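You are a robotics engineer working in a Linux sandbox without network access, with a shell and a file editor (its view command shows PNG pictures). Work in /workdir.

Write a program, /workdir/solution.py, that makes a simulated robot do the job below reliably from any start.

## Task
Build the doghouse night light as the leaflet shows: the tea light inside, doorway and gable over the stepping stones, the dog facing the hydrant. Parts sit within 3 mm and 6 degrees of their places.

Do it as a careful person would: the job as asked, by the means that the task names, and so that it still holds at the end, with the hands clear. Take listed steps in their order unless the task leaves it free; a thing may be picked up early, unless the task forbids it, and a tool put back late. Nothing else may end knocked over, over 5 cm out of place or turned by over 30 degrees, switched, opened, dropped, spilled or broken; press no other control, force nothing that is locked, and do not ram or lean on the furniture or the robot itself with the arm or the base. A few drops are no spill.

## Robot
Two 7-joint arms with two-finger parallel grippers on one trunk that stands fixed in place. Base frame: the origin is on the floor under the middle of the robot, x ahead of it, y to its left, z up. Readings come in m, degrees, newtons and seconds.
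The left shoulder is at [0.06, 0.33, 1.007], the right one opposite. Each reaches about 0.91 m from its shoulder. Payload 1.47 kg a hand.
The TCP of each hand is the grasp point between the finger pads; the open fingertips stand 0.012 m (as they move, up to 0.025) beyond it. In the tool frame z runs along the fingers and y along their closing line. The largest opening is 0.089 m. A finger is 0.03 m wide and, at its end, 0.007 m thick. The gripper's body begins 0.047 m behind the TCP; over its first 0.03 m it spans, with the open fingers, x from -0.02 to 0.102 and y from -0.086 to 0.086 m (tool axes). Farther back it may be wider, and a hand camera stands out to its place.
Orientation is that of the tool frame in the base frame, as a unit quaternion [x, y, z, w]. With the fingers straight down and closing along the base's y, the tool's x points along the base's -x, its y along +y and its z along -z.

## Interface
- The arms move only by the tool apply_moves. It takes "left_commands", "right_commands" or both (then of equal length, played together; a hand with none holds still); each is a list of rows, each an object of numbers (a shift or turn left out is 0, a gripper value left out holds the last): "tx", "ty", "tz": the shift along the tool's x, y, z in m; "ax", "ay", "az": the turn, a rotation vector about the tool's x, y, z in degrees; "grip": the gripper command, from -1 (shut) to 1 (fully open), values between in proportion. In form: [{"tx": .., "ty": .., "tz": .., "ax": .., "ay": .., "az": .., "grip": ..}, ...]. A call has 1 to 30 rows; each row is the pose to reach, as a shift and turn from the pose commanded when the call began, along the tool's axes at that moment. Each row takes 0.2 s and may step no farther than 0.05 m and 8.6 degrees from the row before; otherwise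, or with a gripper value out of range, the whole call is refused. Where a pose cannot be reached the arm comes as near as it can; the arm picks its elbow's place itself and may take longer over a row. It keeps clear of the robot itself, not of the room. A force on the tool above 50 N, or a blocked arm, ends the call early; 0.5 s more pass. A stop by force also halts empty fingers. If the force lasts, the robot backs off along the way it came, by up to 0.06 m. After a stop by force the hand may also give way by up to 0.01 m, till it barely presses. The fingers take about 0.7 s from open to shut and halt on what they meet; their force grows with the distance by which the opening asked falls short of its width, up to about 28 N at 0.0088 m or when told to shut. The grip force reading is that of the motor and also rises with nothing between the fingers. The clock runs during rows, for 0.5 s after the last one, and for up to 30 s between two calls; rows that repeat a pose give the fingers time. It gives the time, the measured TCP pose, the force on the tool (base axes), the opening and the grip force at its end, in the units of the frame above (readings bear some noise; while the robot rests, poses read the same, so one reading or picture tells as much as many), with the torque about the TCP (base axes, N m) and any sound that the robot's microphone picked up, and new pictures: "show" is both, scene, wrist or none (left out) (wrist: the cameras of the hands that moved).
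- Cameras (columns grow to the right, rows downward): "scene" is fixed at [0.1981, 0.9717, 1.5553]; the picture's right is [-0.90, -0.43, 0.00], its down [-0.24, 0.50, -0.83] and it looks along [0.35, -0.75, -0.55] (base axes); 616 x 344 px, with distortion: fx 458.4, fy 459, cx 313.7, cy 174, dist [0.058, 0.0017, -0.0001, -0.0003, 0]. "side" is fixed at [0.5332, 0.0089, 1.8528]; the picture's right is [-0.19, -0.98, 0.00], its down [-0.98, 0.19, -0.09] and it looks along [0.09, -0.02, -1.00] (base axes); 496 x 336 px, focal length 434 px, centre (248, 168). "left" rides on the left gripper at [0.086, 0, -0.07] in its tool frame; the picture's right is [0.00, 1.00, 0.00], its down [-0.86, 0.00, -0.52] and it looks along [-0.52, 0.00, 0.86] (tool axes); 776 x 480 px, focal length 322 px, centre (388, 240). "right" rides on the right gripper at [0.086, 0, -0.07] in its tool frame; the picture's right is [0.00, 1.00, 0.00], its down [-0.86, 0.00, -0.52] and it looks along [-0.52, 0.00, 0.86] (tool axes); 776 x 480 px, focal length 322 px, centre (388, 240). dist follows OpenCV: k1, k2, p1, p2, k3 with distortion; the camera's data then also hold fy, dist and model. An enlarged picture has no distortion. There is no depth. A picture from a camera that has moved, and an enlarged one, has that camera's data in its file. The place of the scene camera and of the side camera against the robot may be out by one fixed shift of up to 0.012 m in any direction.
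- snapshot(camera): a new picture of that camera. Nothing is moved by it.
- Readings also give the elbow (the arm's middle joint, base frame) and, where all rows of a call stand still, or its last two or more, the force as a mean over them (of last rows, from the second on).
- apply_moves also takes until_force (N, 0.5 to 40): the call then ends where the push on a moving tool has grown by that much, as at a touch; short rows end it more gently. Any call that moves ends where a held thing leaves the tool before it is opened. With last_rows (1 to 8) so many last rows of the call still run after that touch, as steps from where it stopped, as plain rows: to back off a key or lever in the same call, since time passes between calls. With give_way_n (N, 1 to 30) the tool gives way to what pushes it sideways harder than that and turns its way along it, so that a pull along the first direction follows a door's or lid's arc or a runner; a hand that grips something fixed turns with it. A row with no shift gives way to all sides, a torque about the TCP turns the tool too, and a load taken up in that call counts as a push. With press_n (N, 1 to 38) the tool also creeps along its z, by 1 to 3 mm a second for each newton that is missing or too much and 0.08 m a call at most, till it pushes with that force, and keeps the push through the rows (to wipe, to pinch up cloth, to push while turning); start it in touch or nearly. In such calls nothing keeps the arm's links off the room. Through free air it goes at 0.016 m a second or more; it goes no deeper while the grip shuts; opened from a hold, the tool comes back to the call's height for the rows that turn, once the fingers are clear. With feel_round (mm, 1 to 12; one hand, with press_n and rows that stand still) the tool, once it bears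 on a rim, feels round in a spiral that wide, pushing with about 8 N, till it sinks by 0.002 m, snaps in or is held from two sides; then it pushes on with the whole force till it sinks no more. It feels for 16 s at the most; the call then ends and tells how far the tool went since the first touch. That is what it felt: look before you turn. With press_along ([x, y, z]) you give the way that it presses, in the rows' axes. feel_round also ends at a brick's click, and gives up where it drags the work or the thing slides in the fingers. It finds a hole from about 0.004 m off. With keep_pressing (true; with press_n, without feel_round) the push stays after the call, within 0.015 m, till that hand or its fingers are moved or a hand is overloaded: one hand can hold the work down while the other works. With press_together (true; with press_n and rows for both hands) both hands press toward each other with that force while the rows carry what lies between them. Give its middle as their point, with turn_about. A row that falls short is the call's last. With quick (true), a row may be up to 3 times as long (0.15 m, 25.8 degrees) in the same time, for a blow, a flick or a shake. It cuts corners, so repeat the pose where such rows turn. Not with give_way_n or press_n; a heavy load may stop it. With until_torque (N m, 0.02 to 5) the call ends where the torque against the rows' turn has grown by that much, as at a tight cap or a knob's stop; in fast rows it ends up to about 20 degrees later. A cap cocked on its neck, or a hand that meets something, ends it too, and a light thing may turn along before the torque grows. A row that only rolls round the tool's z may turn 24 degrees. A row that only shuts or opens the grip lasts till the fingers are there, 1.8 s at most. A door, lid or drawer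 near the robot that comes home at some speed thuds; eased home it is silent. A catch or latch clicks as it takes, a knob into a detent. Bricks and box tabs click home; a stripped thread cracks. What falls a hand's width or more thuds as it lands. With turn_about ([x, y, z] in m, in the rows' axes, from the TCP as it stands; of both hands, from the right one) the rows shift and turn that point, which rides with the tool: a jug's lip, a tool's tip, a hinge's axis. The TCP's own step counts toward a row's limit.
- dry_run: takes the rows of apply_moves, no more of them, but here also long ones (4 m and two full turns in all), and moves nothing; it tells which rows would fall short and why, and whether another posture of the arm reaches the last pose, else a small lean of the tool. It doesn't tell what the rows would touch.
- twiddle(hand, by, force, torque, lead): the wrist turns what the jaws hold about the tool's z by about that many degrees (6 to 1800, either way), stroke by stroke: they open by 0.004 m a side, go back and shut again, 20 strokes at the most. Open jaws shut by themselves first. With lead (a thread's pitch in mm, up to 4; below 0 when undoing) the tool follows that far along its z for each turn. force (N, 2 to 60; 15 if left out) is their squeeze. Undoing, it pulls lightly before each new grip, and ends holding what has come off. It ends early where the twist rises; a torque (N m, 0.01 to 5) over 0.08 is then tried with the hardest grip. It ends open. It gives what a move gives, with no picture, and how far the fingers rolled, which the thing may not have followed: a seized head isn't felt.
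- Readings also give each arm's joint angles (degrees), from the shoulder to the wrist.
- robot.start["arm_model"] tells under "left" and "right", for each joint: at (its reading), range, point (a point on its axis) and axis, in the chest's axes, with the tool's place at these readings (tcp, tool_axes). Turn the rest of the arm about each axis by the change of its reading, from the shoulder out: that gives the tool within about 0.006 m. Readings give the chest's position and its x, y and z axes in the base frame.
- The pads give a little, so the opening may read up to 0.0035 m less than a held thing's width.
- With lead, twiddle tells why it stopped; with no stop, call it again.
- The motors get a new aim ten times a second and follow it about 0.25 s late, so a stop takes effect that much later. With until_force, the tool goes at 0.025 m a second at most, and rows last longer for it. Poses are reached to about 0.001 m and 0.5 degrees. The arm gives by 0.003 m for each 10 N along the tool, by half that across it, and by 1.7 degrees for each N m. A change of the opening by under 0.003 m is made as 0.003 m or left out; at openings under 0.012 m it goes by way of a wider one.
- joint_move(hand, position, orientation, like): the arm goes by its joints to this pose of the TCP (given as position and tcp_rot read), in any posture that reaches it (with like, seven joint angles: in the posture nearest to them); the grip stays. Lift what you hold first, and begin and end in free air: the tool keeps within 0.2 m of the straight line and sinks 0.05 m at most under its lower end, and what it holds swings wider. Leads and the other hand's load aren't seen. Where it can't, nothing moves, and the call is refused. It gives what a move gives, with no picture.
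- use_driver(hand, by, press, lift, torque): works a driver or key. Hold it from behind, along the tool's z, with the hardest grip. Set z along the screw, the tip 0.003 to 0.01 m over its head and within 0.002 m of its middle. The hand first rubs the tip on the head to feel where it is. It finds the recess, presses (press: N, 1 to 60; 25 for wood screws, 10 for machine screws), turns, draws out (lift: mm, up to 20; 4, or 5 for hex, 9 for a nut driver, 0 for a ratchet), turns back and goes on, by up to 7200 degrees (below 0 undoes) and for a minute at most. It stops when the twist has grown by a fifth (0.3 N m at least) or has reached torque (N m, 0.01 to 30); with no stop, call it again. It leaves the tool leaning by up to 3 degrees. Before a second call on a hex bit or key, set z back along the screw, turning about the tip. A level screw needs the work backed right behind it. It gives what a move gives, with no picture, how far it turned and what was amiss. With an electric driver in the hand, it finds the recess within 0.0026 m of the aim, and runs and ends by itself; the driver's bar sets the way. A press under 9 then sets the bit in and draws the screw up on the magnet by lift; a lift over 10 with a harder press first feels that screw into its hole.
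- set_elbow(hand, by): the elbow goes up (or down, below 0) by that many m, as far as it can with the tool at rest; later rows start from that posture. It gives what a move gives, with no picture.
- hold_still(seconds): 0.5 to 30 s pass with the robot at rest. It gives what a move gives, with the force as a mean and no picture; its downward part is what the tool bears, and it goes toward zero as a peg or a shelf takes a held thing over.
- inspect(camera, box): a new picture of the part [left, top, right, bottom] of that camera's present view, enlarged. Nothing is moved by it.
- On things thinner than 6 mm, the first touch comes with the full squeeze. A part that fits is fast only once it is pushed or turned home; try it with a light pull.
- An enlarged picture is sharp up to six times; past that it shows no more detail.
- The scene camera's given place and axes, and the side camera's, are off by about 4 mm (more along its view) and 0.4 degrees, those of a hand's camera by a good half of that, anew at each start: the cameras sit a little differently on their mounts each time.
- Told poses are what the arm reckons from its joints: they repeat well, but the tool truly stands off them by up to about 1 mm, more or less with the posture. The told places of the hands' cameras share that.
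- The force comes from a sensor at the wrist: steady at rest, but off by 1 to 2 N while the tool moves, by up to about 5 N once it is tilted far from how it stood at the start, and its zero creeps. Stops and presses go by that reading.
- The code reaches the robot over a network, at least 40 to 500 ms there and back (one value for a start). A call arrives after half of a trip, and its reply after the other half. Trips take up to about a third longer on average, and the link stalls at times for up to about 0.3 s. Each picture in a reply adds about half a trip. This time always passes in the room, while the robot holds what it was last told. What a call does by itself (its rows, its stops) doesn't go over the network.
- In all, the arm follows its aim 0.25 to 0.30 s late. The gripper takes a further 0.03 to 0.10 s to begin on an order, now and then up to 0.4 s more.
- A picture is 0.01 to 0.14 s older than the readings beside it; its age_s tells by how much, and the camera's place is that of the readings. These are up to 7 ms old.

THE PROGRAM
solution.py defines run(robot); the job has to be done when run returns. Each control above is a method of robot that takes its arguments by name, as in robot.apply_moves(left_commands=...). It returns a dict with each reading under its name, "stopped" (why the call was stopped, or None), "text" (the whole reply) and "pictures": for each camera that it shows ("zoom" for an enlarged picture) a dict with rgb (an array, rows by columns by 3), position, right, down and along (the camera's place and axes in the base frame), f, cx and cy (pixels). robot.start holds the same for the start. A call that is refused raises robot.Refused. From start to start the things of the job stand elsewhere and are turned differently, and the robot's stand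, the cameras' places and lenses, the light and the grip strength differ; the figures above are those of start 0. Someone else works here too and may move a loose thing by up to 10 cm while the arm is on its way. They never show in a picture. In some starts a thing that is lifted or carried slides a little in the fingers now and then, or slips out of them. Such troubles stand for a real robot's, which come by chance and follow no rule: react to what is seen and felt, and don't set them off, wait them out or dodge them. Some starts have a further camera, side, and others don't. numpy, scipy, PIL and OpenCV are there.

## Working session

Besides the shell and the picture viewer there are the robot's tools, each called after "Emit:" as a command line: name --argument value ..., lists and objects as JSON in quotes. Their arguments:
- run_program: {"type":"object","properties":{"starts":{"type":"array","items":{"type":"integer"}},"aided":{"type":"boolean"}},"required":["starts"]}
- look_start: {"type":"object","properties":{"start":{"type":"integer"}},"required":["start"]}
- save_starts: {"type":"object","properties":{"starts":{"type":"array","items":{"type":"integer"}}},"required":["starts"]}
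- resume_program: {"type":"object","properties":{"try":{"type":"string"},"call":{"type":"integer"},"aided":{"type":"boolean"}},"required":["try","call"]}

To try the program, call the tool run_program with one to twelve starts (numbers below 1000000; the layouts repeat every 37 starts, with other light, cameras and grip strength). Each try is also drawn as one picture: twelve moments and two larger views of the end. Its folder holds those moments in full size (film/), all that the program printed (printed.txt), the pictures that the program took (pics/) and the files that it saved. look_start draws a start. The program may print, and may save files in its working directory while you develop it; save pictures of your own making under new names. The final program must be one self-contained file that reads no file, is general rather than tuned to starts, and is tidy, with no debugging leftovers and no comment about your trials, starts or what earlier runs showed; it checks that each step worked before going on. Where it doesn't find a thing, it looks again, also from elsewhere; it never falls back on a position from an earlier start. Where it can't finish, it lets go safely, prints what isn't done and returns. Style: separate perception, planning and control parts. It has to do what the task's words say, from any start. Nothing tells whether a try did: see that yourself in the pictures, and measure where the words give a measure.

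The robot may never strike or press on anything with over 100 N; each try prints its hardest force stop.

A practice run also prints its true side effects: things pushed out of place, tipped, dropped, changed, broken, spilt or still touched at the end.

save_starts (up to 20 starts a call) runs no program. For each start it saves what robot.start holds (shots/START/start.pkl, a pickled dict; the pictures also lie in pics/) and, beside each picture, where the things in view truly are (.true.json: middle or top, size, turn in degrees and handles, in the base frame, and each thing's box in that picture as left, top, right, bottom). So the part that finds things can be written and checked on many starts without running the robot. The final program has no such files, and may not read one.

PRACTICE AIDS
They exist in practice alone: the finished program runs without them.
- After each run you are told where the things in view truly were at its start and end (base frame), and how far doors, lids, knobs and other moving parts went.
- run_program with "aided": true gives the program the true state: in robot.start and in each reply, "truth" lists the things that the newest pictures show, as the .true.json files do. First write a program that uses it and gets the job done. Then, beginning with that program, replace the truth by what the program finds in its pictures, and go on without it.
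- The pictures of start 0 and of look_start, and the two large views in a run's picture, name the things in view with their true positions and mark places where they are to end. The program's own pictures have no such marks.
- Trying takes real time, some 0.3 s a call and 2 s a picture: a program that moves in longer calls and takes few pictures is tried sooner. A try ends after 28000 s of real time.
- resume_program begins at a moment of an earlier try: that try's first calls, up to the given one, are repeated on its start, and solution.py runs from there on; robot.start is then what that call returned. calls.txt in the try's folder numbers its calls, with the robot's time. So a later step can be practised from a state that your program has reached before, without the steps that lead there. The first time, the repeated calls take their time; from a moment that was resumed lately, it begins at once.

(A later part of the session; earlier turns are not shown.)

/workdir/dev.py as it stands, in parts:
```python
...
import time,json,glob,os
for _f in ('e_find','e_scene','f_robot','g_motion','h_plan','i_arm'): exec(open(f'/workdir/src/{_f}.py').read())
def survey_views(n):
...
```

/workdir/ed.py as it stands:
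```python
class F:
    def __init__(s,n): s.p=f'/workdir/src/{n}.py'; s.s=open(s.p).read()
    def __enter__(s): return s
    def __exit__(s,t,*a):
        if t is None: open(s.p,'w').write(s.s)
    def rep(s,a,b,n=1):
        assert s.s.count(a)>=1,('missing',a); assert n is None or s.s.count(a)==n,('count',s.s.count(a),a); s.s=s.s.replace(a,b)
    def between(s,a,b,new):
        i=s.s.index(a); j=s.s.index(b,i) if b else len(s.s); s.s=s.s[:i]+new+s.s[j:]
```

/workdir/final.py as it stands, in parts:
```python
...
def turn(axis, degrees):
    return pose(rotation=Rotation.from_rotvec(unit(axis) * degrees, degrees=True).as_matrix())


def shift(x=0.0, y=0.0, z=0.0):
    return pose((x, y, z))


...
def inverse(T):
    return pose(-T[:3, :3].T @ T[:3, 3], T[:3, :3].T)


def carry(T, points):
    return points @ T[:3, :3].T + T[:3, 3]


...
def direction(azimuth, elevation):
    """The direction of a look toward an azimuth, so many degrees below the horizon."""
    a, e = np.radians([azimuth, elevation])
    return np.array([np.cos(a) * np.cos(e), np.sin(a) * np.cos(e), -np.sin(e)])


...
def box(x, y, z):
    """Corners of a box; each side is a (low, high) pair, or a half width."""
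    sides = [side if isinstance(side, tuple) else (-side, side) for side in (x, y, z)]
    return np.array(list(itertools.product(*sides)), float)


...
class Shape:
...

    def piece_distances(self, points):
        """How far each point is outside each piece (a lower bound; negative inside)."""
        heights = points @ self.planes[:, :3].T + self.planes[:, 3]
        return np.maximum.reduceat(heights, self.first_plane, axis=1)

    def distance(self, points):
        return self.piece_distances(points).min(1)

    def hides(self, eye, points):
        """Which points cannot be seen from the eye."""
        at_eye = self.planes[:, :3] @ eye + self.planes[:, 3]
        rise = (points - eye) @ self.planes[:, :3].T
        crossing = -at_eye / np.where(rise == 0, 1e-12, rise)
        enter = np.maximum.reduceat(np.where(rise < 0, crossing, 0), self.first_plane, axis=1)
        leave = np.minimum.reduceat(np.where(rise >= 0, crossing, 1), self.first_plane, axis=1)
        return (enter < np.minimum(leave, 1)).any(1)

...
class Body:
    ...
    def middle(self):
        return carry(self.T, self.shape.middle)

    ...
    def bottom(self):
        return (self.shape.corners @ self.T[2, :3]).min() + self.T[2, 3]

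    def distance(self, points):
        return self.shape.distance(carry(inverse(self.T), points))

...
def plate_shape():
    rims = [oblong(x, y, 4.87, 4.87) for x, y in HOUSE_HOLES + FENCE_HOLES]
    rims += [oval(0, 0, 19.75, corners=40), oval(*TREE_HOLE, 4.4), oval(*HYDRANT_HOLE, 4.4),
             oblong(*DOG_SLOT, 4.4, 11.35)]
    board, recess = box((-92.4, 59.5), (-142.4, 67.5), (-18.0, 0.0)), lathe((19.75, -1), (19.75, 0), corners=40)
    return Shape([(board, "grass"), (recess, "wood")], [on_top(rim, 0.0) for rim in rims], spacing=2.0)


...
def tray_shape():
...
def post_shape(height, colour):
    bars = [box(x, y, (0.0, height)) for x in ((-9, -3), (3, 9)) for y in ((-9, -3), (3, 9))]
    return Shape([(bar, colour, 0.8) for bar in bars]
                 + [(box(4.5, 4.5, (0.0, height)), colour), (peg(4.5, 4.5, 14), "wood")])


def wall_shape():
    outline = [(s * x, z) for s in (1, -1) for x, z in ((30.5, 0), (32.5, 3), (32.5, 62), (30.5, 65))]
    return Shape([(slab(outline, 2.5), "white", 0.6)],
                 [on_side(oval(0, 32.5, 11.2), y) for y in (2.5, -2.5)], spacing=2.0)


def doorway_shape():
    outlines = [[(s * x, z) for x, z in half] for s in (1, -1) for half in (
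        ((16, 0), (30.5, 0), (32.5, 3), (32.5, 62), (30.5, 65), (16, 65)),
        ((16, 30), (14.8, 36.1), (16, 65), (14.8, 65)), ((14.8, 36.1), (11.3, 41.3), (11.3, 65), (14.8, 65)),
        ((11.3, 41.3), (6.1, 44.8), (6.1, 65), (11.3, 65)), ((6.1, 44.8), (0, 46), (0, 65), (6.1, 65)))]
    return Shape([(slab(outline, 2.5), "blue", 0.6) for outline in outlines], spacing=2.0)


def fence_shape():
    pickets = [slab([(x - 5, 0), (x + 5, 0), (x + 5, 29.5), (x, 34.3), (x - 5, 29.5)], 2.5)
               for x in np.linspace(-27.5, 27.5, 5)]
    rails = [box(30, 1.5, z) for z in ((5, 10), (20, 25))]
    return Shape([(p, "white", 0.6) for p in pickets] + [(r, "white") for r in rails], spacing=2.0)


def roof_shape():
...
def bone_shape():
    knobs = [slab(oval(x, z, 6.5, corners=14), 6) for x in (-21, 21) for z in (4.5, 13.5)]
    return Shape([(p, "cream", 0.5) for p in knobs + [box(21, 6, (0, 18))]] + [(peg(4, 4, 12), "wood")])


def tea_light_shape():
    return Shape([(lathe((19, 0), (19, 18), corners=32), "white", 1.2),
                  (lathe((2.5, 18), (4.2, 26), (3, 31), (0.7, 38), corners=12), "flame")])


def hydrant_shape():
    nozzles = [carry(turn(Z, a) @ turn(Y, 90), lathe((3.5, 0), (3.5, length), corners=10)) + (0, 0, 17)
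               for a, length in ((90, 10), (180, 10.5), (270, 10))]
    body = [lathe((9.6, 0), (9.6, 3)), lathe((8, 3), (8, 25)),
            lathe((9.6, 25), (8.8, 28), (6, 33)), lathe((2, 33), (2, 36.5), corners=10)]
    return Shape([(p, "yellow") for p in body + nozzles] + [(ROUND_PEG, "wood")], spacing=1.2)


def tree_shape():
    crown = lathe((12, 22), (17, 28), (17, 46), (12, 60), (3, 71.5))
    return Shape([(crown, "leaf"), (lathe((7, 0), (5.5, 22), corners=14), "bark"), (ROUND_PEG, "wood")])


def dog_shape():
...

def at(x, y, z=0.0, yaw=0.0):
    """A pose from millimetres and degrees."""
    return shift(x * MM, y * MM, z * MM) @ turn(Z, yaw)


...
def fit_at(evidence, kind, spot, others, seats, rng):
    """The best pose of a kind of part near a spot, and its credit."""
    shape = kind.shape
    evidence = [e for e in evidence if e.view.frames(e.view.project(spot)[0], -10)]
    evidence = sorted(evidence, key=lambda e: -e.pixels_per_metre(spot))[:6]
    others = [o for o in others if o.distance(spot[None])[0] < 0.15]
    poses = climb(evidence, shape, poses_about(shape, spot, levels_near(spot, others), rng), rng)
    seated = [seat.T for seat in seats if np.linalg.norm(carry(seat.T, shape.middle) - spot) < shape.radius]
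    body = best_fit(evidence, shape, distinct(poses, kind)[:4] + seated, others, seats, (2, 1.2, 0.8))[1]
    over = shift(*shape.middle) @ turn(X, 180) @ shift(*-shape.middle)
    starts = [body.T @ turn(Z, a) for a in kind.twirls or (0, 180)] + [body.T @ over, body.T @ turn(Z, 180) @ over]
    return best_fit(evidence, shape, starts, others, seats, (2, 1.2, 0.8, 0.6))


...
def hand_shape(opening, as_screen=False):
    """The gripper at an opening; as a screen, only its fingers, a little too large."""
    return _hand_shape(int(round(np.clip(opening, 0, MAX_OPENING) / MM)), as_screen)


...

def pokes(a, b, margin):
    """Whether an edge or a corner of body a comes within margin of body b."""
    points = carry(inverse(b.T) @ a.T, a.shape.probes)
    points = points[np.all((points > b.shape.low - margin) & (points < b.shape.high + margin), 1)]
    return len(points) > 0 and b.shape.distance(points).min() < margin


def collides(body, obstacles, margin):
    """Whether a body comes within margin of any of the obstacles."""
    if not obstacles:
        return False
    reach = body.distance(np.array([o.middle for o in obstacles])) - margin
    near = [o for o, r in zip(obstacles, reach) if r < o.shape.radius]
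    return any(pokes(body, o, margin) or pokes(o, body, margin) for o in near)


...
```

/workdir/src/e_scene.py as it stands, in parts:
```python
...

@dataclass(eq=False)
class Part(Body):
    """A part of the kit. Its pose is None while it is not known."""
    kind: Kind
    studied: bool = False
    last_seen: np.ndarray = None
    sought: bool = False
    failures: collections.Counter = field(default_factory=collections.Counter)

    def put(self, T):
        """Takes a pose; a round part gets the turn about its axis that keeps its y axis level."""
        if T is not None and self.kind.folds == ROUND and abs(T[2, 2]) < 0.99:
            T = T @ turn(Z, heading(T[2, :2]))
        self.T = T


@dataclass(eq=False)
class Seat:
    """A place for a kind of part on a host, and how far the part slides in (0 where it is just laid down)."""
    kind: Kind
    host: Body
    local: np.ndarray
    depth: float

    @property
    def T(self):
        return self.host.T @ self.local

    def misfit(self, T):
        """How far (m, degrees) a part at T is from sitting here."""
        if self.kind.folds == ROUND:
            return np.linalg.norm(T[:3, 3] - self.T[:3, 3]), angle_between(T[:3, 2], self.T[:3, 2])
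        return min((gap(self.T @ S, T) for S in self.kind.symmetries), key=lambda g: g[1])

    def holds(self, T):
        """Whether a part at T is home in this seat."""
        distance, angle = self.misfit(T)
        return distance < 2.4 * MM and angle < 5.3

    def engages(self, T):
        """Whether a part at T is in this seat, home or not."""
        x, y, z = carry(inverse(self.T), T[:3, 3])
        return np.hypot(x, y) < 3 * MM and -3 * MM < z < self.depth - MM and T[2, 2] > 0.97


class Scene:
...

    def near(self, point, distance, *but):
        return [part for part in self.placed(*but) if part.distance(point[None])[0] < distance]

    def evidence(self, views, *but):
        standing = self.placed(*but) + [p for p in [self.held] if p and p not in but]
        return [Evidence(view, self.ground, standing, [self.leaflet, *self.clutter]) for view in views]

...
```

View /workdir/tmp/o.png

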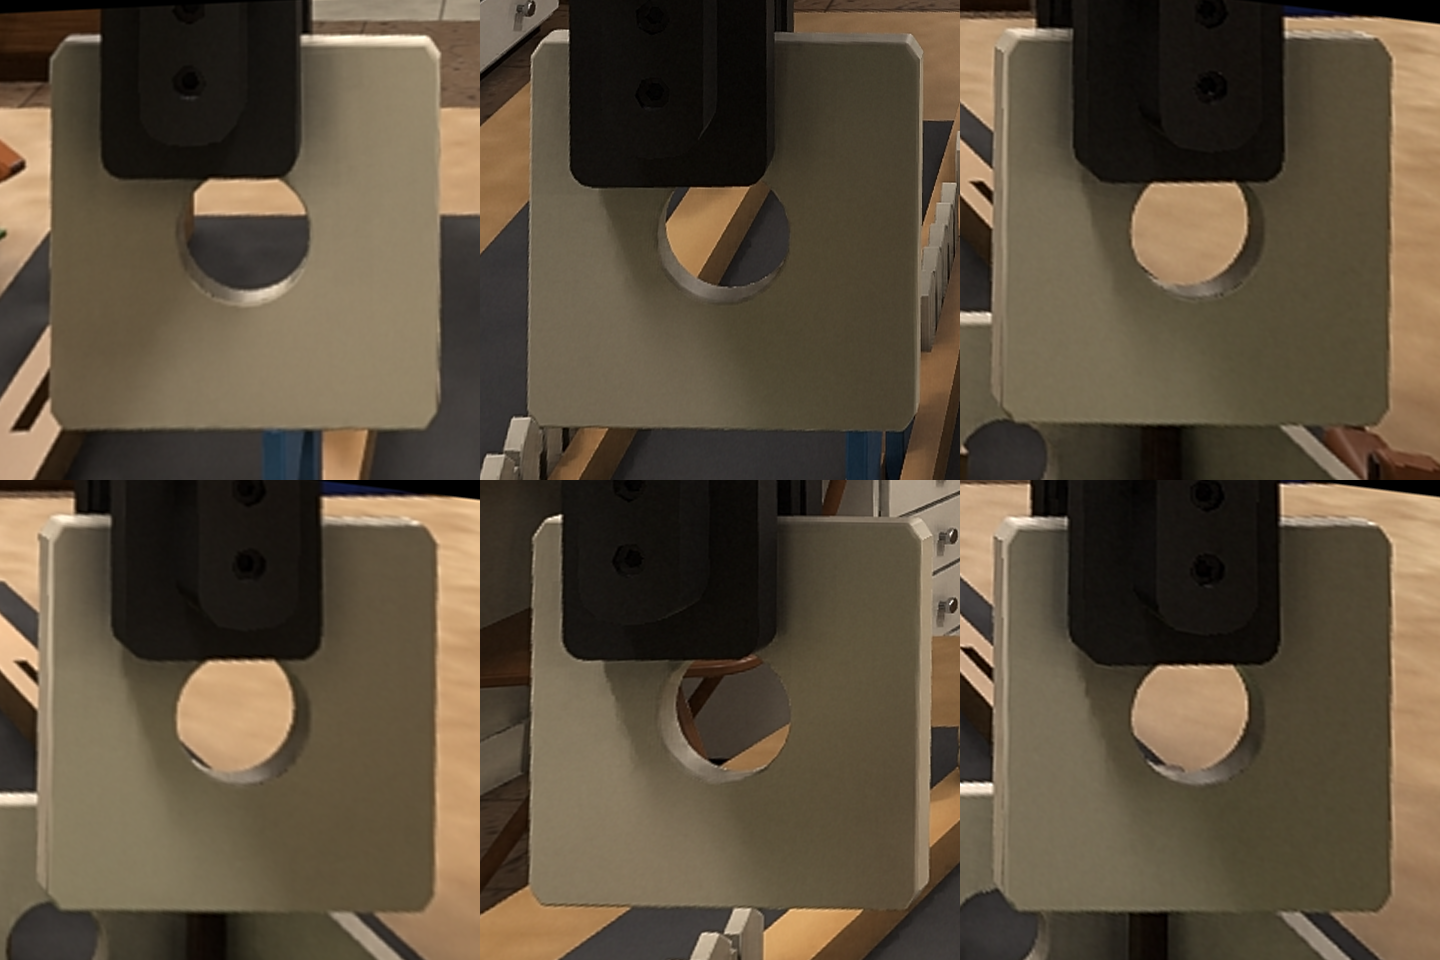

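```bash
cd /workdir && for d in runs/012* runs/013* runs/014*; do echo "== $d"; grep -E "TROUBLE|GONE" $d/log.txt | cut -c1-150; done; ls runs/014_start4; cat runs/014_start4/printed.txt | tail -20; python3 -c "import mujoco" ; python3 -c "import pybullet"; python3 -c "import numba"; which gcc cc g++
```

```text
== runs/012_start1
== runs/012_start15
== runs/012_start16
== runs/012_start19
== runs/012_start2
== runs/012_start25
== runs/012_start28
== runs/012_start30
== runs/012_start31
== runs/012_start9
== runs/013_start1
[62 193s]   review [('tea light', 'GONE')] cam (0.80 -0.54 -0.44 | -0.01 -0.01 -0.02)
[62 193s] TROUBLE something is not where it was
[311 765s] TROUBLE stopped in row 7 (left hand): the held thing left the tool; the commanded pose is now the measured one
[429 1034s] TROUBLE it does not sit right
[494 1210s] TROUBLE no way to get one to its place
[584 1459s] TROUBLE no way to get one to its place
[677 1724s] TROUBLE no way to get one to its place
[767 1971s] TROUBLE no way to get one to its place
[862 2243s] TROUBLE no way to get one to its place
[952 2496s] TROUBLE no way to get one to its place
[1045 2758s] TROUBLE no way to get one to its place
[1135 3014s] TROUBLE no way to get one to its place
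[1228 3284s] TROUBLE no way to get one to its place
== runs/014_start0
[346 894s] TROUBLE no room for the fingers with this hold
[384 1002s] TROUBLE none is in sight
== runs/014_start1
[251 604s] TROUBLE stopped in row 10 (left hand): the held thing left the tool; the commanded pose is now the measured one
== runs/014_start15
== runs/014_start2
== runs/014_start25
[90 273s] TROUBLE no room for the fingers with this hold
[381 896s] TROUBLE the right arm was stopped on its way: stopped in row 16 (left hand): the held thing left the tool; the commanded pose is now the me
[384 908s] TROUBLE it slipped out of the jaws
[490 1132s] TROUBLE the right arm was stopped on its way: stopped in row 9 (right hand): the held thing left the tool; the commanded pose is now the m
[518 1195s] TROUBLE no room for the fingers with this hold
[552 1278s] TROUBLE no room for the fingers with this hold
[577 1338s] TROUBLE no room for the fingers with this hold
[605 1398s] TROUBLE no room for the fingers with this hold
[654 1513s] TROUBLE the left arm was stopped on its way: stopped in row 20 (left hand): the held thing left the tool; the commanded pose is now the me
[688 1604s] TROUBLE the left arm was stopped on its way: the arm fell short
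[710 1660s] TROUBLE no room for the fingers with this hold
[714 1674s] TROUBLE the right arm was stopped on its way: the arm fell short
[740 1735s] TROUBLE it does not sit right
[754 1771s] TROUBLE the jaws did not close on it
[770 1814s] TROUBLE no way to get one to its place
[776 1834s] TROUBLE no way to get one to its place
[780 1848s] TROUBLE no way to get one to its place
[785 1871s] TROUBLE no way to get one to its place
[789 1885s] TROUBLE no way to get one to its place
[792 1896s] TROUBLE no way to get one to its place
[795 1907s] TROUBLE no way to get one to its place
== runs/014_start3
[277 707s] TROUBLE stopped in row 7 (left hand): the held thing left the tool; the commanded pose is now the measured one
[328 843s] TROUBLE the left arm was stopped on its way: stopped in row 11 (left hand): the held thing left the tool; the commanded pose is now the mea
[339 878s] TROUBLE no way to get one to its place
[344 896s] TROUBLE no way to get one to its place
[348 909s] TROUBLE no way to get one to its place
[352 923s] TROUBLE no way to get one to its place
[356 936s] TROUBLE no way to get one to its place
[360 948s] TROUBLE no way to get one to its place
[364 961s] TROUBLE no way to get one to its place
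== runs/014_start4
[137 363s] TROUBLE stopped in row 4 (right hand): the force on the tool changed by as much as was asked; the commanded pose now lies on the row's line
[145 375s] TROUBLE stopped in row 4 (right hand): the force on the tool changed by as much as was asked; the commanded pose now lies on the row's line
[201 501s] TROUBLE the right arm was stopped on its way: stopped in row 9 (left hand): the held thing left the tool; the commanded pose is now the mea
[203 508s] TROUBLE it slipped out of the jaws
[381 949s] TROUBLE the right arm was stopped on its way: stopped in row 5 (right hand): the held thing left the tool; the commanded pose is now the me
[472 1180s] TROUBLE no room for the fingers with this hold
[472 1180s] TROUBLE the left arm finds no way
[472 1180s] TROUBLE the left arm finds no way
== runs/014_start6
calls.txt
film
film.png
log.txt
pics
printed.txt
rec.pkl
solution.py
house post: stopped in row 4 (right hand): the force on the tool changed by as much as was asked; the commanded pose now lies on the row's line, as far along as the tool got
window wall: the right arm was stopped on its way: stopped in row 9 (left hand): the held thing left the tool; the commanded pose is now the measured one
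roof: the right arm was stopped on its way: stopped in row 5 (right hand): the held thing left the tool; the commanded pose is now the measured one
dog: no room for the fingers with this hold
The doghouse is built.
robot time 1277s, 509 callsTraceback (most recent call last):
  File "<string>", line 1, in <module>
    import pybullet
ModuleNotFoundError: No module named 'pybullet'
Traceback (most recent call last):
  File "<string>", line 1, in <module>
    import numba
ModuleNotFoundError: No module named 'numba'
which: no gcc in (/usr/local/sbin:/usr/local/bin:/usr/sbin:/usr/bin:/sbin:/bin)
which: no cc in (/usr/local/sbin:/usr/local/bin:/usr/sbin:/usr/bin:/sbin:/bin)
which: no g++ in (/usr/local/sbin:/usr/local/bin:/usr/sbin:/usr/bin:/sbin:/bin)
```

```bash
cd /workdir; python3 -c "import mujoco; print(mujoco.__version__)"; diff -rq src src_bak2; grep -E "held" runs/014_start4/log.txt | sed 's/cams.*//' | sed -n 1,12p; grep -hE "held (True|False)" runs/014_start{0,1,3,25}/log.txt | sed 's/cams.*//' | awk '{gsub(/[()]/,""); if ($6*$6+$7*$7+$8*$8>9 || $10*$10+$11*$11+$12*$12>25) print}'
```

```text
3.10.0
[66 208s]   held True d (-0.56 -0.70 -1.43 | 3.05 0.56 -1.20) credit 0.85 
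[69 210s]   held True d (0.51 0.19 -0.06 | 0.02 0.09 -0.53) credit 0.85 
[86 243s]   held True d (0.51 -0.02 -1.06 | 0.33 0.37 -0.35) credit 0.88 
[103 285s]   held True d (0.10 -1.98 0.01 | -0.12 0.57 -0.04) credit 0.87 
[119 319s]   held True d (0.24 0.53 0.19 | 0.16 -0.46 -0.11) credit 0.90 
[136 360s]   held True d (-0.54 -0.69 0.54 | -0.26 -0.42 0.07) credit 0.65 
[141 370s]   held True d (-0.95 0.06 -0.72 | 0.30 2.18 0.42) credit 0.65 
[144 373s]   held True d (-2.34 0.49 -0.01 | -0.28 1.83 0.27) credit 0.65 
[148 378s]   held True d (-5.61 7.72 -16.95 | 6.79 4.90 0.55) credit 0.91 
[151 382s]   held True d (0.34 -0.93 1.27 | 0.10 0.21 -0.17) credit 0.92 
[168 422s]   held True d (0.12 -0.77 -1.06 | -0.04 0.53 -0.10) credit 0.89 
[186 464s]   held True d (0.81 -0.78 -0.02 | 0.10 0.01 -0.12) credit 0.64 
[343 889s]   held True d -3.27 -0.09 1.97 | 0.09 5.34 -0.06 credit 0.49 
[346 894s]   held True d -1.73 -0.16 4.33 | 0.06 10.16 0.16 credit 0.64 
[455 1196s]   held True d 2.20 -3.35 -4.25 | -2.98 -3.64 0.50 credit 0.62 
[478 1253s]   held True d -3.67 1.31 -3.37 | 0.94 0.44 -0.53 credit 0.60 
[312 799s]   held True d 0.01 0.32 -4.41 | -0.37 -0.10 0.36 credit 0.64 
[90 273s]   held True d 3.24 -3.11 4.72 | -0.31 -1.06 -1.68 credit 0.70 
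[200 508s]   held True d -0.10 -1.43 -2.64 | 0.31 -1.68 0.11 credit 0.61 
[255 621s]   held True d 4.43 -0.44 0.39 | 0.15 -4.23 0.30 credit 0.68 
[276 668s]   held True d 6.90 -0.72 -0.41 | -0.04 -1.18 0.38 credit 0.69 
[295 705s]   held True d 3.93 -0.34 -0.55 | -0.23 -1.76 -0.08 credit 0.91 
[333 788s]   held True d -2.47 1.02 -1.49 | -0.36 0.28 -0.04 credit 0.85 
[363 856s]   held True d -0.60 0.61 -12.60 | 0.95 -0.30 -0.62 credit 0.40 
[426 1006s]   held True d -3.84 0.48 0.72 | -0.02 1.35 0.11 credit 0.91 
[468 1091s]   held True d -0.81 0.54 -1.09 | 0.34 5.72 -0.14 credit 0.68 
[471 1094s]   held True d 3.77 -0.30 4.27 | 0.74 -2.86 0.04 credit 0.72 
[515 1191s]   held True d -3.42 0.27 0.33 | 0.50 0.35 -0.04 credit 0.52 
[518 1195s]   held True d 1.85 0.04 4.80 | -0.28 0.19 7.67 credit 0.40 
[524 1220s]   held True d -2.66 -0.70 -5.40 | 0.20 0.79 -0.17 credit 0.65 
[531 1235s]   held True d -3.40 0.22 4.24 | -0.40 -2.57 -0.73 credit 0.48 
[574 1334s]   held True d -0.55 0.48 1.47 | -0.14 1.72 -8.30 credit 0.31 
[577 1338s]   held True d -0.24 -0.03 0.48 | -0.46 0.12 -27.20 credit 0.34 
[582 1356s]   held True d 2.03 1.86 -6.17 | 4.35 0.50 -3.16 credit 0.76 
[612 1411s]   held True d 1.21 0.21 -4.44 | 1.99 -0.63 -0.64 credit 0.81 
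[630 1456s]   held True d -0.35 0.83 -8.63 | 1.55 0.99 -9.92 credit 0.38 
[633 1461s]   held True d 0.15 1.90 -0.69 | 1.11 -0.20 -5.56 credit 0.37 
[700 1643s]   held True d 4.09 -0.73 1.65 | 0.66 -0.78 -0.40 credit 0.66 
[710 1660s]   held True d 0.57 0.20 -5.18 | 0.38 1.22 0.40 credit 0.59 
```

```bash
cd /workdir && cat > tmp/e1.py <<'E'
from ed import F
with F('c_kit') as f:
    f.between('@dataclass(eq=False)\nclass Site','def at(x, y', '''@dataclass(eq=False)
class Site:
    """Where jaws get a hold: their closing axis, their width (mm) and the patch (a flat box) that they press."""
    axis: np.ndarray
    width: float
    patch: np.ndarray
    flaw: float = 0.0


@dataclass(eq=False)
class Kind:
    """folds: in how many turns about z the part is the same. twirls: turns in which it only looks alike."""
    name: str
    shape: Shape
    folds: int
    sites: list
    twirls: tuple = ()
    stands: bool = False
    reversible: bool = False

    @functools.cached_property
    def symmetries(self):
        turns = [turn(Z, 360 * k / self.folds) for k in range(self.folds)]
        return turns + [T @ self.shape.upside_down for T in turns if self.reversible]


def sites_round(width, heights, flaw=0.0):
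    return [Site(direction(a, 0), width, carry(turn(Z, a), box(0, 1, heights)), flaw) for a in range(0, 180, 30)]


def site_upright(low, high, x, y, flaw):
    """A hold on a part's top and bottom."""
    return Site(Z, high - low, box(x, y, ((low + high) / 2,) * 2), flaw)


def post_kind(name, height, colour):
    sites = [Site(X, 18, box(0, 9, (0, height))), Site(Y, 18, box(9, 0, (0, height))),
             site_upright(-14, height, 3, 3, 4)]
    return Kind(name, post_shape(height, colour), 4, sites, twirls=(0, 30, 60))


ROUND = 12
TEA_LIGHT = Kind("tea light", tea_light_shape(), ROUND, sites_round(38, (1, 17)), stands=True)
HOUSE_POST = post_kind("house post", 66, "bark")
FENCE_POST = post_kind("fence post", 36, "wood")
WALL = Kind("window wall", wall_shape(), 2, reversible=True, sites=[
    Site(Y, 5, box(32, 0, (0, 65))), Site(X, 65, box(0, 2.5, (3, 62)), 3), site_upright(0, 65, 30, 2.5, 3)])
DOORWAY = Kind("doorway wall", doorway_shape(), 2, [
    Site(Y, 5, box(32, 0, (46, 65))), Site(X, 65, box(0, 2.5, (3, 62)), 3),
    *[Site(Y, 5, box(leg, 0, (0, 46)), 1) for leg in ((-32, -16), (16, 32))],
    *[site_upright(0, 65, leg, 2.5, 4) for leg in ((-30, -16), (16, 30))]])
FENCE = Kind("picket fence", fence_shape(), 2, [
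    Site(Y, 5, box(32, 0, (0, 31))), Site(X, 65, box(0, 2.5, (0, 29)), 3), site_upright(0, 34.3, 20, 2.5, 4)])
ROOF = Kind("roof", roof_shape(), 2, stands=True, sites=[
    Site(X, 16, box(0, 52, (35, 53))), Site(X, 67, box(0, 27, (-5.5, 0)), 3), Site(Y, 67, box(27, 0, (-5.5, 0)), 3)])
BONE = Kind("bone sign", bone_shape(), 2, [
    Site(Y, 12, box(26, 0, (0, 18))), Site(X, 55, box(0, 5.5, (4, 14)), 3), site_upright(-12, 18, 3, 3, 5),
    *[site_upright(-2, 20, knob, 5.5, 4) for knob in ((-22, -20), (20, 22))]])
TREE = Kind("tree", tree_shape(), ROUND, sites_round(34, (28, 46)))
HYDRANT = Kind("hydrant", hydrant_shape(), 1, twirls=tuple(range(0, 360, 30)), sites=[
    Site(Y, 20, box(3, 0, (14, 26))), Site(X, 20, box(0, 3, (14, 26)), 1), *sites_round(21, (14, 26), 3),
    site_upright(-12, 36.5, 1.5, 1.5, 5)])
DOG = Kind("dog", dog_shape(), 1, [
    Site(Y, 14, box((-18, 17), 0, (12, 25))), Site(X, 59.6, box((3.1, 3.3), 2.5, (27, 33)), 5),
    Site(X, 45.8, box(0, 6.5, (0, 3.3)), 6), site_upright(-12, 24.8, (-10, 6), 3, 4)])


''')
with F('b_shape') as f:
    f.rep('''    def piece_distances(self, points):''','''    @property
    def upside_down(self):
        """The half turn about x through the shape's middle."""
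        return shift(*self.middle) @ turn(X, 180) @ shift(*-self.middle)

    def piece_distances(self, points):''')
    f.rep('''    def hides(self, eye, points):
        hidden = np.zeros''','''    def touches(self, points, margin):
        """Which points come within margin of the body."""
        local = carry(inverse(self.T), points)
        close = np.all((local > self.shape.low - margin) & (local < self.shape.high + margin), -1)
        close[close] = self.shape.distance(local[close]) < margin
        return close

    def hides(self, eye, points):
        hidden = np.zeros''')
with F('e_find') as f:
    f.rep('''    over = shift(*shape.middle) @ turn(X, 180) @ shift(*-shape.middle)
    starts = [body.T @ turn(Z, a) for a in kind.twirls or (0, 180)] + [body.T @ over, body.T @ turn(Z, 180) @ over]
''','''    starts = [body.T @ turn(Z, a) for a in kind.twirls or (0, 180)]
    starts += [body.T @ turn(Z, a) @ shape.upside_down for a in (0, 180)]
''')
with F('e_scene') as f:
    f.rep('''        x, y, z = carry(inverse(self.T), T[:3, 3])
''','''        T = max((T @ S for S in self.kind.symmetries), key=lambda T: T[2, 2]) if self.kind.reversible else T
        x, y, z = carry(inverse(self.T), T[:3, 3])
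''')
    f.between('    def near(self, point','    def evidence(self','')
with F('g_motion') as f:
    f.between('def pokes(a, b','def collides','''def pokes(a, b, margin):
    """Whether an edge or a corner of body a comes within margin of body b."""
    return b.touches(carry(a.T, a.shape.probes), margin).any()


''')
E
python3 tmp/e1.py; cat tools.py; python3 -c "
exec(open('/workdir/dev.py').read())
h=hand_shape(0.02); print(len(h.corners),len(h.probes),len(h.planes))
for k in (WALL,ROOF,DOG,HYDRANT,TEA_LIGHT,FENCE): print(k.name,len(k.shape.probes),len(k.shape.planes))
print(len(tray_shape().probes),len(plate_shape().probes))
"
```

```text
exec(open('/workdir/src/a_geom.py').read())
import pickle
np.set_printoptions(precision=4,suppress=True,linewidth=170)
def load(f): return pickle.load(open(f,'rb'))
def proj(pic,P):
    d=np.asarray(P,float)-pic['position']; z=d@pic['along']
    return np.stack([pic['cx']+pic['f']*(d@pic['right'])/z, pic['cy']+pic['f']*(d@pic['down'])/z],-1)
def rect(pic,T,o,u,v,ur,vr,s,grid=10,gamma=1.0,label=''):
    # plane through o (mm, frame T) with axes u (right), v (up); ranges in mm; s px/mm
    a=np.arange(ur[0],ur[1],1/s); b=np.arange(vr[1],vr[0],-1/s); A,B=np.meshgrid(a,b)
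    P=carry(T,(np.array(o)+A[...,None]*np.array(u)+B[...,None]*np.array(v))*MM); q=(proj(pic,P)-0.5).astype(np.float32)
    im=cv2.remap(pic['rgb'][:,:,::-1].copy(),q[...,0],q[...,1],cv2.INTER_CUBIC)
    im=(255*(im/255.)**gamma).astype(np.uint8); ov=im.copy()
    for x in range(int(np.ceil(ur[0]/grid))*grid,int(ur[1]),grid):
        c=int(round((x-ur[0])*s)); cv2.line(ov,(c,0),(c,im.shape[0]),(255,255,0),1); cv2.putText(im,str(x),(c+1,10),0,0.35,(0,255,255),1); cv2.putText(ov,str(x),(c+1,10),0,0.35,(0,255,255),1)
    for y in range(int(np.ceil(vr[0]/grid))*grid,int(vr[1]),grid):
        c=int(round((vr[1]-y)*s)); cv2.line(ov,(0,c),(im.shape[1],c),(255,255,0),1); cv2.putText(im,str(y),(0,c-1),0,0.35,(0,255,255),1); cv2.putText(ov,str(y),(0,c-1),0,0.35,(0,255,255),1)
    im=cv2.addWeighted(im,0.7,ov,0.3,0); cv2.putText(im,label,(25,28),0,0.5,(255,255,255),1); return im
def tile(rows,out):
    rs=[]
    for r in rows:
        h=max(i.shape[0] for i in r); rs.append(np.hstack([np.pad(i,((0,h-i.shape[0]),(0,4),(0,0))) for i in r]))
    w=max(r.shape[1] for r in rs); cv2.imwrite(out,np.vstack([np.pad(r,((0,4),(0,w-r.shape[1]),(0,0))) for r in rs]))
def ray(pic,u,v): return unit(pic['along']+pic['right']*(u-pic['cx'])/pic['f']+pic['down']*(v-pic['cy'])/pic['f'])
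def hit(pic,u,v,z): r=ray(pic,u,v); return pic['position']+r*(z-pic['position'][2])/r[2]
for _f in ('b_shape','c_kit','d_fit'): exec(open(f'/workdir/src/{_f}.py').read())
def told(p):
    return pose(p['position'],Rotation.from_matrix(np.array([p['right'],p['down'],p['along']]).T).as_matrix())
def mkview(f,mount=None,screens=()):
    p=load(f); T=told(p)
    if mount is not None: T=nudge(T,mount[p['side']])
    v=View(p,T,p['side'],screens); v.pic=p; return v
def aspic(v): return dict(rgb=v.rgb,f=v.f,cx=v.centre[0]+.5,cy=v.centre[1]+.5,position=v.eye,right=v.T[:3,0],down=v.T[:3,1],along=v.T[:3,2])
def draw(v,bodies,others=(),s=1,crop=None,flip=False,gamma=0.8):
    im=cv2.resize((255*(v.rgb[:,:,::-1]/255.)**gamma).astype(np.uint8),None,fx=s,fy=s,interpolation=cv2.INTER_CUBIC); allp=[]
    for b in bodies:
        e=outline(v,b,[o for o in [*bodies,*others] if o is not b],most=3000)
        if not len(e.point): continue
        p=(v.project(carry(b.T,e.point))[0]+.5)*s-.5; allp.append(p)
        for q,r in zip(p,e.is_rim): cv2.circle(im,(int(round(q[0]*16)),int(round(q[1]*16))),12,(0,255,0) if r else (255,255,0),-1,cv2.LINE_AA,4)
    if crop is not None and allp:
        p=allp[0]; a=np.maximum(p.min(0)-crop,0).astype(int); b=(p.max(0)+crop).astype(int); im=im[a[1]:b[1],a[0]:b[0]]
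    return im[::-1,::-1].copy() if flip else im
def face_offsets(vs,body,others=(),reach=2.0,show=0.6):
    s=body.shape; n=len(s.planes); d=np.zeros(n)
    def pid(P,N): return np.argmin(np.abs(P@s.planes[:,:3].T+s.planes[:,3])*1000+5*(1-N@s.planes[:,:3].T),1)
    rows=[]
    for v in vs:
        e=outline(v,body,others,most=3000)
        if len(e.point)<5: continue
        k=np.argmin(np.linalg.norm(e.point[:,None]-s.edge_point[None],axis=2)+(1-np.abs(e.along@s.edge_along.T)),1)
        px,dep,nr=edge_pixels(v,body.T,e); pm=v.f/np.median(dep); off,cl=nearest_edges(v,px,nr,max(1.5,reach*MM*pm))
        i1,i2=pid(s.edge_point[k],s.edge_n1[k]),pid(s.edge_point[k],s.edge_n2[k])
        for j in range(len(k)):
            if s.edge_is_mark[k[j]] or cl[j]<.3: continue
            A=np.linalg.pinv(np.array([s.edge_n1[k[j]],s.edge_n2[k[j]]])); r=np.zeros(n)
            for c,i in((0,i1[j]),(1,i2[j])): r[i]+=(v.project(carry(body.T,e.point[j]+A[:,c]*MM))[0]-px[j])@nr[j]
            rows.append(np.r_[r,off[j],cl[j]*e.weight[j]*1000]/np.r_[np.full(n+1,pm*MM),1])
    R=np.array(rows); J,y,w=R[:,:n],R[:,n],R[:,n+1]
    for sc in(2,1.5,1,.6,.4,.3,.3,.3):
        ww=w/(1+((y-J@d)/sc)**2)**2; H=(J.T*ww)@J+np.eye(n)*0.3; d=np.linalg.solve(H,(J.T*ww)@y)
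    sd=np.sqrt(np.diag(np.linalg.inv(H))); own=np.searchsorted(s.first_plane,np.arange(n),'right')-1
    for p in range(len(s.first_plane)):
        print(' piece',p,'; '.join(f"{np.round(s.planes[i,:3],2).tolist()} {-s.planes[i,3]*1000:.1f}->{-s.planes[i,3]*1000+d[i]:.2f}" for i in np.flatnonzero((own==p)&(sd<show))).replace('0.0,','0,').replace('1.0','1').replace('0.0]','0]'))
def tri(obs):
    A=np.zeros((3,3)); b=np.zeros(3)
    for v,u,w in obs:
        r=ray(aspic(v),u,w); Pm=np.eye(3)-np.outer(r,r); A+=Pm; b+=Pm@v.eye
    return np.linalg.solve(A,b)
144 1210 104
window wall 252 10
roof 970 44
dog 530 66
hydrant 590 164
tea light 489 72
picket fence 452 47
2145 808
```

```bash
cd /workdir && grep -hE "TAKE|study" runs/014_start2/log.txt | cut -c1-130; grep -hE "TAKE (tea|roof|dog|fence post|hyd|tree)" runs/014_start{0,15,25}/log.txt | cut -c1-130; ls data | tr '\n' ' '
```

```text
[32 109s] study tea light 2 [18, -504, -11] tilt 2 moved 0.1 2deg credit 0.83
[36 118s] study fence post 2 [129, -65, 5] tilt 0 moved 0.2 0deg credit 0.91
[40 126s] study fence post 2 [132, -157, 5] tilt 0 moved 0.2 0deg credit 0.93
[44 136s] study roof 2 [191, -388, 0] tilt 3 moved 0.9 0deg credit 0.96
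[49 151s] study tree 2 [-112, -266, -3] tilt 90 moved 0.3 0deg credit 0.88
[53 163s] study dog 2 [97, 61, 4] tilt 2 moved 0.8 2deg credit 0.83
[57 174s] study hydrant 2 [-74, -467, 4] tilt 0 moved 0.3 6deg credit 0.86
[57 174s] TAKE tea light right at [18, -504, -11] w38 lean 2/0 cost 5.5 -> seat [-2, 3, -4]
[74 210s] TAKE house post right at [95, -195, 23] w18 lean 15/15 cost 3.0 -> seat [35, 40, 0]
[91 245s] TAKE house post right at [95, -243, 22] w18 lean 0/0 cost 2.5 -> seat [-40, 40, 0]
[108 283s] TAKE house post right at [95, -294, 22] w18 lean 0/0 cost 2.3 -> seat [35, -35, 0]
[127 320s] TAKE house post right at [96, -345, 23] w18 lean 0/0 cost 2.4 -> seat [-40, -35, 0]
[144 361s] TAKE window wall left at [90, 150, 14] w5 lean 0/0 cost 2.4 -> seat [35, 2, 0]
[163 408s] TAKE window wall left at [90, 245, 14] w5 lean 0/0 cost 2.1 -> seat [-2, 40, 0]
[179 444s] TAKE window wall left at [90, 340, 14] w5 lean 0/0 cost 2.3 -> seat [-2, -35, 0]
[197 490s] TAKE doorway wall left at [5, 150, 14] w5 lean 0/0 cost 2.0 -> seat [-40, 3, 0]
[214 528s] TAKE fence post left at [129, -65, 5] w18 lean 15/15 cost 3.3 -> seat [35, -110, 0]
[239 584s] TAKE fence post right at [132, -156, 5] w18 lean 1/0 cost 2.7 -> seat [-40, -110, 0]
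[256 623s] TAKE picket fence right at [-85, 150, -1] w5 lean 0/0 cost 2.5 -> seat [35, -73, 0]
[275 671s] TAKE picket fence left at [5, 245, -1] w5 lean 0/0 cost 2.7 -> seat [-40, -72, 0]
[295 722s] TAKE picket fence left at [5, 340, -1] w5 lean 0/0 cost 2.8 -> seat [-2, -110, 0]
[312 766s] TAKE roof right at [191, -388, 0] w16 lean 13/15 cost 4.2 -> seat [-2, 2, 66]
[330 806s] TAKE bone sign left at [-85, 340, 1] w12 lean 0/0 cost 2.8 -> seat [-2, 3, 119]
[348 846s] TAKE tree right at [-112, -266, -3] w34 lean 60/30 cost 11.0 -> seat [-2, -79, 0]
[367 892s] TAKE dog left at [97, 61, 4] w14 lean 2/0 cost 3.2 -> rack [-85, 245, -5]
[384 929s] TAKE dog left at [-85, 241, 8] w14 lean 1/0 cost 3.1 -> seat [-75, -60, 0]
[408 988s] TAKE hydrant right at [-74, -467, 4] w20 lean 15/15 cost 7.3 -> seat [-75, -120, 0]
[58 195s] TAKE tea light right at [19, -493, -5] w38 lean 7/15 cost 6.0 -> seat [-2, 3, -4]
[216 570s] TAKE fence post right at [39, -189, 5] w18 lean 0/0 cost 2.6 -> seat [35, -110, 0]
[233 611s] TAKE fence post right at [160, -270, -7] w18 lean 15/15 cost 3.0 -> seat [-40, -110, 0]
[306 798s] TAKE roof right at [-123, -262, 10] w16 lean 0/0 cost 2.8 -> seat [-2, 3, 66]
[443 1162s] TAKE tree right at [186, -364, 10] w34 lean 16/15 cost 5.4 -> seat [-2, -79, 0]
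[464 1210s] TAKE dog left at [48, 260, 4] w14 lean 15/15 cost 3.9 -> seat [-75, -60, 0]
[487 1268s] TAKE hydrant right at [52, -296, 5] w20 lean 0/0 cost 6.6 -> seat [-75, -120, 0]
[57 177s] TAKE tea light left at [-139, -73, 0] w38 lean 2/0 cost 5.3 -> seat [-2, 3, -4]
[212 506s] TAKE fence post right at [167, -260, -7] w18 lean 15/15 cost 3.6 -> seat [35, -110, 0]
[236 565s] TAKE fence post right at [196, -62, -22] w18 lean 30/30 cost 12.5 -> mat [-136, -9, -11]
[258 611s] TAKE fence post left at [-135, 3, -11] w18 lean 45/45 cost 10.4 -> seat [-40, -110, 0]
[332 794s] TAKE roof right at [-17, -271, 10] w16 lean 0/0 cost 2.4 -> seat [-2, 3, 66]
[371 872s] TAKE tree right at [-90, -397, -3] w34 lean 45/45 cost 9.1 -> seat [-3, -79, 0]
[392 916s] TAKE dog left at [182, 272, -6] w60 lean 30/30 cost 13.8 -> seat [-75, -60, 0]
[411 962s] TAKE hydrant right at [-136, -204, 4] w20 lean 0/0 cost 6.4 -> seat [-75, -120, 0]
[81 250s] TAKE tea light right at [161, -400, -12] w38 lean 0/0 cost 5.2 -> seat [-3, 3, -4]
[104 309s] TAKE tea light left at [-44, -220, 2] w38 lean 1/0 cost 5.1 -> seat [-3, 3, -4]
[302 721s] TAKE fence post right at [184, -288, -4] w18 lean 15/15 cost 3.4 -> seat [35, -110, 0]
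[322 762s] TAKE fence post right at [157, -141, -4] w18 lean 15/15 cost 3.3 -> seat [-40, -110, 0]
[435 1020s] TAKE roof right at [-100, -421, 10] w16 lean 0/0 cost 3.1 -> seat [-3, 2, 66]
[480 1106s] TAKE tree right at [56, -481, 11] w34 lean 15/15 cost 3.8 -> seat [-3, -79, 0]
[500 1157s] TAKE tree left at [34, -325, -4] w34 lean 30/60 cost 9.5 -> seat [-3, -79, 0]
[540 1248s] TAKE tree right at [5, -356, 24] w34 lean 14/15 cost 3.5 -> seat [-3, -79, 0]
[563 1303s] TAKE tree right at [5, -357, 25] w34 lean 15/15 cost 3.5 -> seat [-3, -79, 0]
[594 1370s] TAKE tree right at [5, -357, 24] w34 lean 15/15 cost 3.8 -> seat [-3, -79, 0]
[618 1420s] TAKE tree right at [5, -357, 24] w34 lean 15/15 cost 4.0 -> seat [-3, -79, 0]
[643 1477s] TAKE dog left at [-57, 462, -24] w60 lean 30/30 cost 18.4 -> mat [-34, -214, -13]
[666 1549s] TAKE dog left at [-114, 269, -5] w60 lean 49/30 cost 20.9 -> rack [-85, 245, -5]
[685 1595s] TAKE dog left at [-85, 249, 7] w14 lean 15/15 cost 4.3 -> seat [-75, -60, 0]
[688 1604s] TAKE dog left at [-85, 249, 7] w14 lean 0/0 cost 5.1 -> seat [-75, -60, 0]
[725 1696s] TAKE dog left at [-85, 241, 7] w14 lean 30/30 cost 4.1 -> seat [-75, -60, 0]
[744 1744s] TAKE hydrant right at [160, -201, -7] w20 lean 30/30 cost 9.9 -> seat [-75, -120, 0]
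c0.pkl c1.pkl c15.pkl c16.pkl c19.pkl c2.pkl c25.pkl c28.pkl c30.pkl c31.pkl c5.pkl c9.pkl l0.pkl l1.pkl l15.pkl l16.pkl l19.pkl l2.pkl l25.pkl l28.pkl l30.pkl l31.pkl l5.pkl l9.pkl p0.pkl p1.pkl p15.pkl p16.pkl p19.pkl p2.pkl p25.pkl p28.pkl p30.pkl p31.pkl p5.pkl p9.pkl s0.pkl s1.pkl s15.pkl s16.pkl s19.pkl s2.pkl s25.pkl s28.pkl s30.pkl s31.pkl s5.pkl s9.pkl 
```

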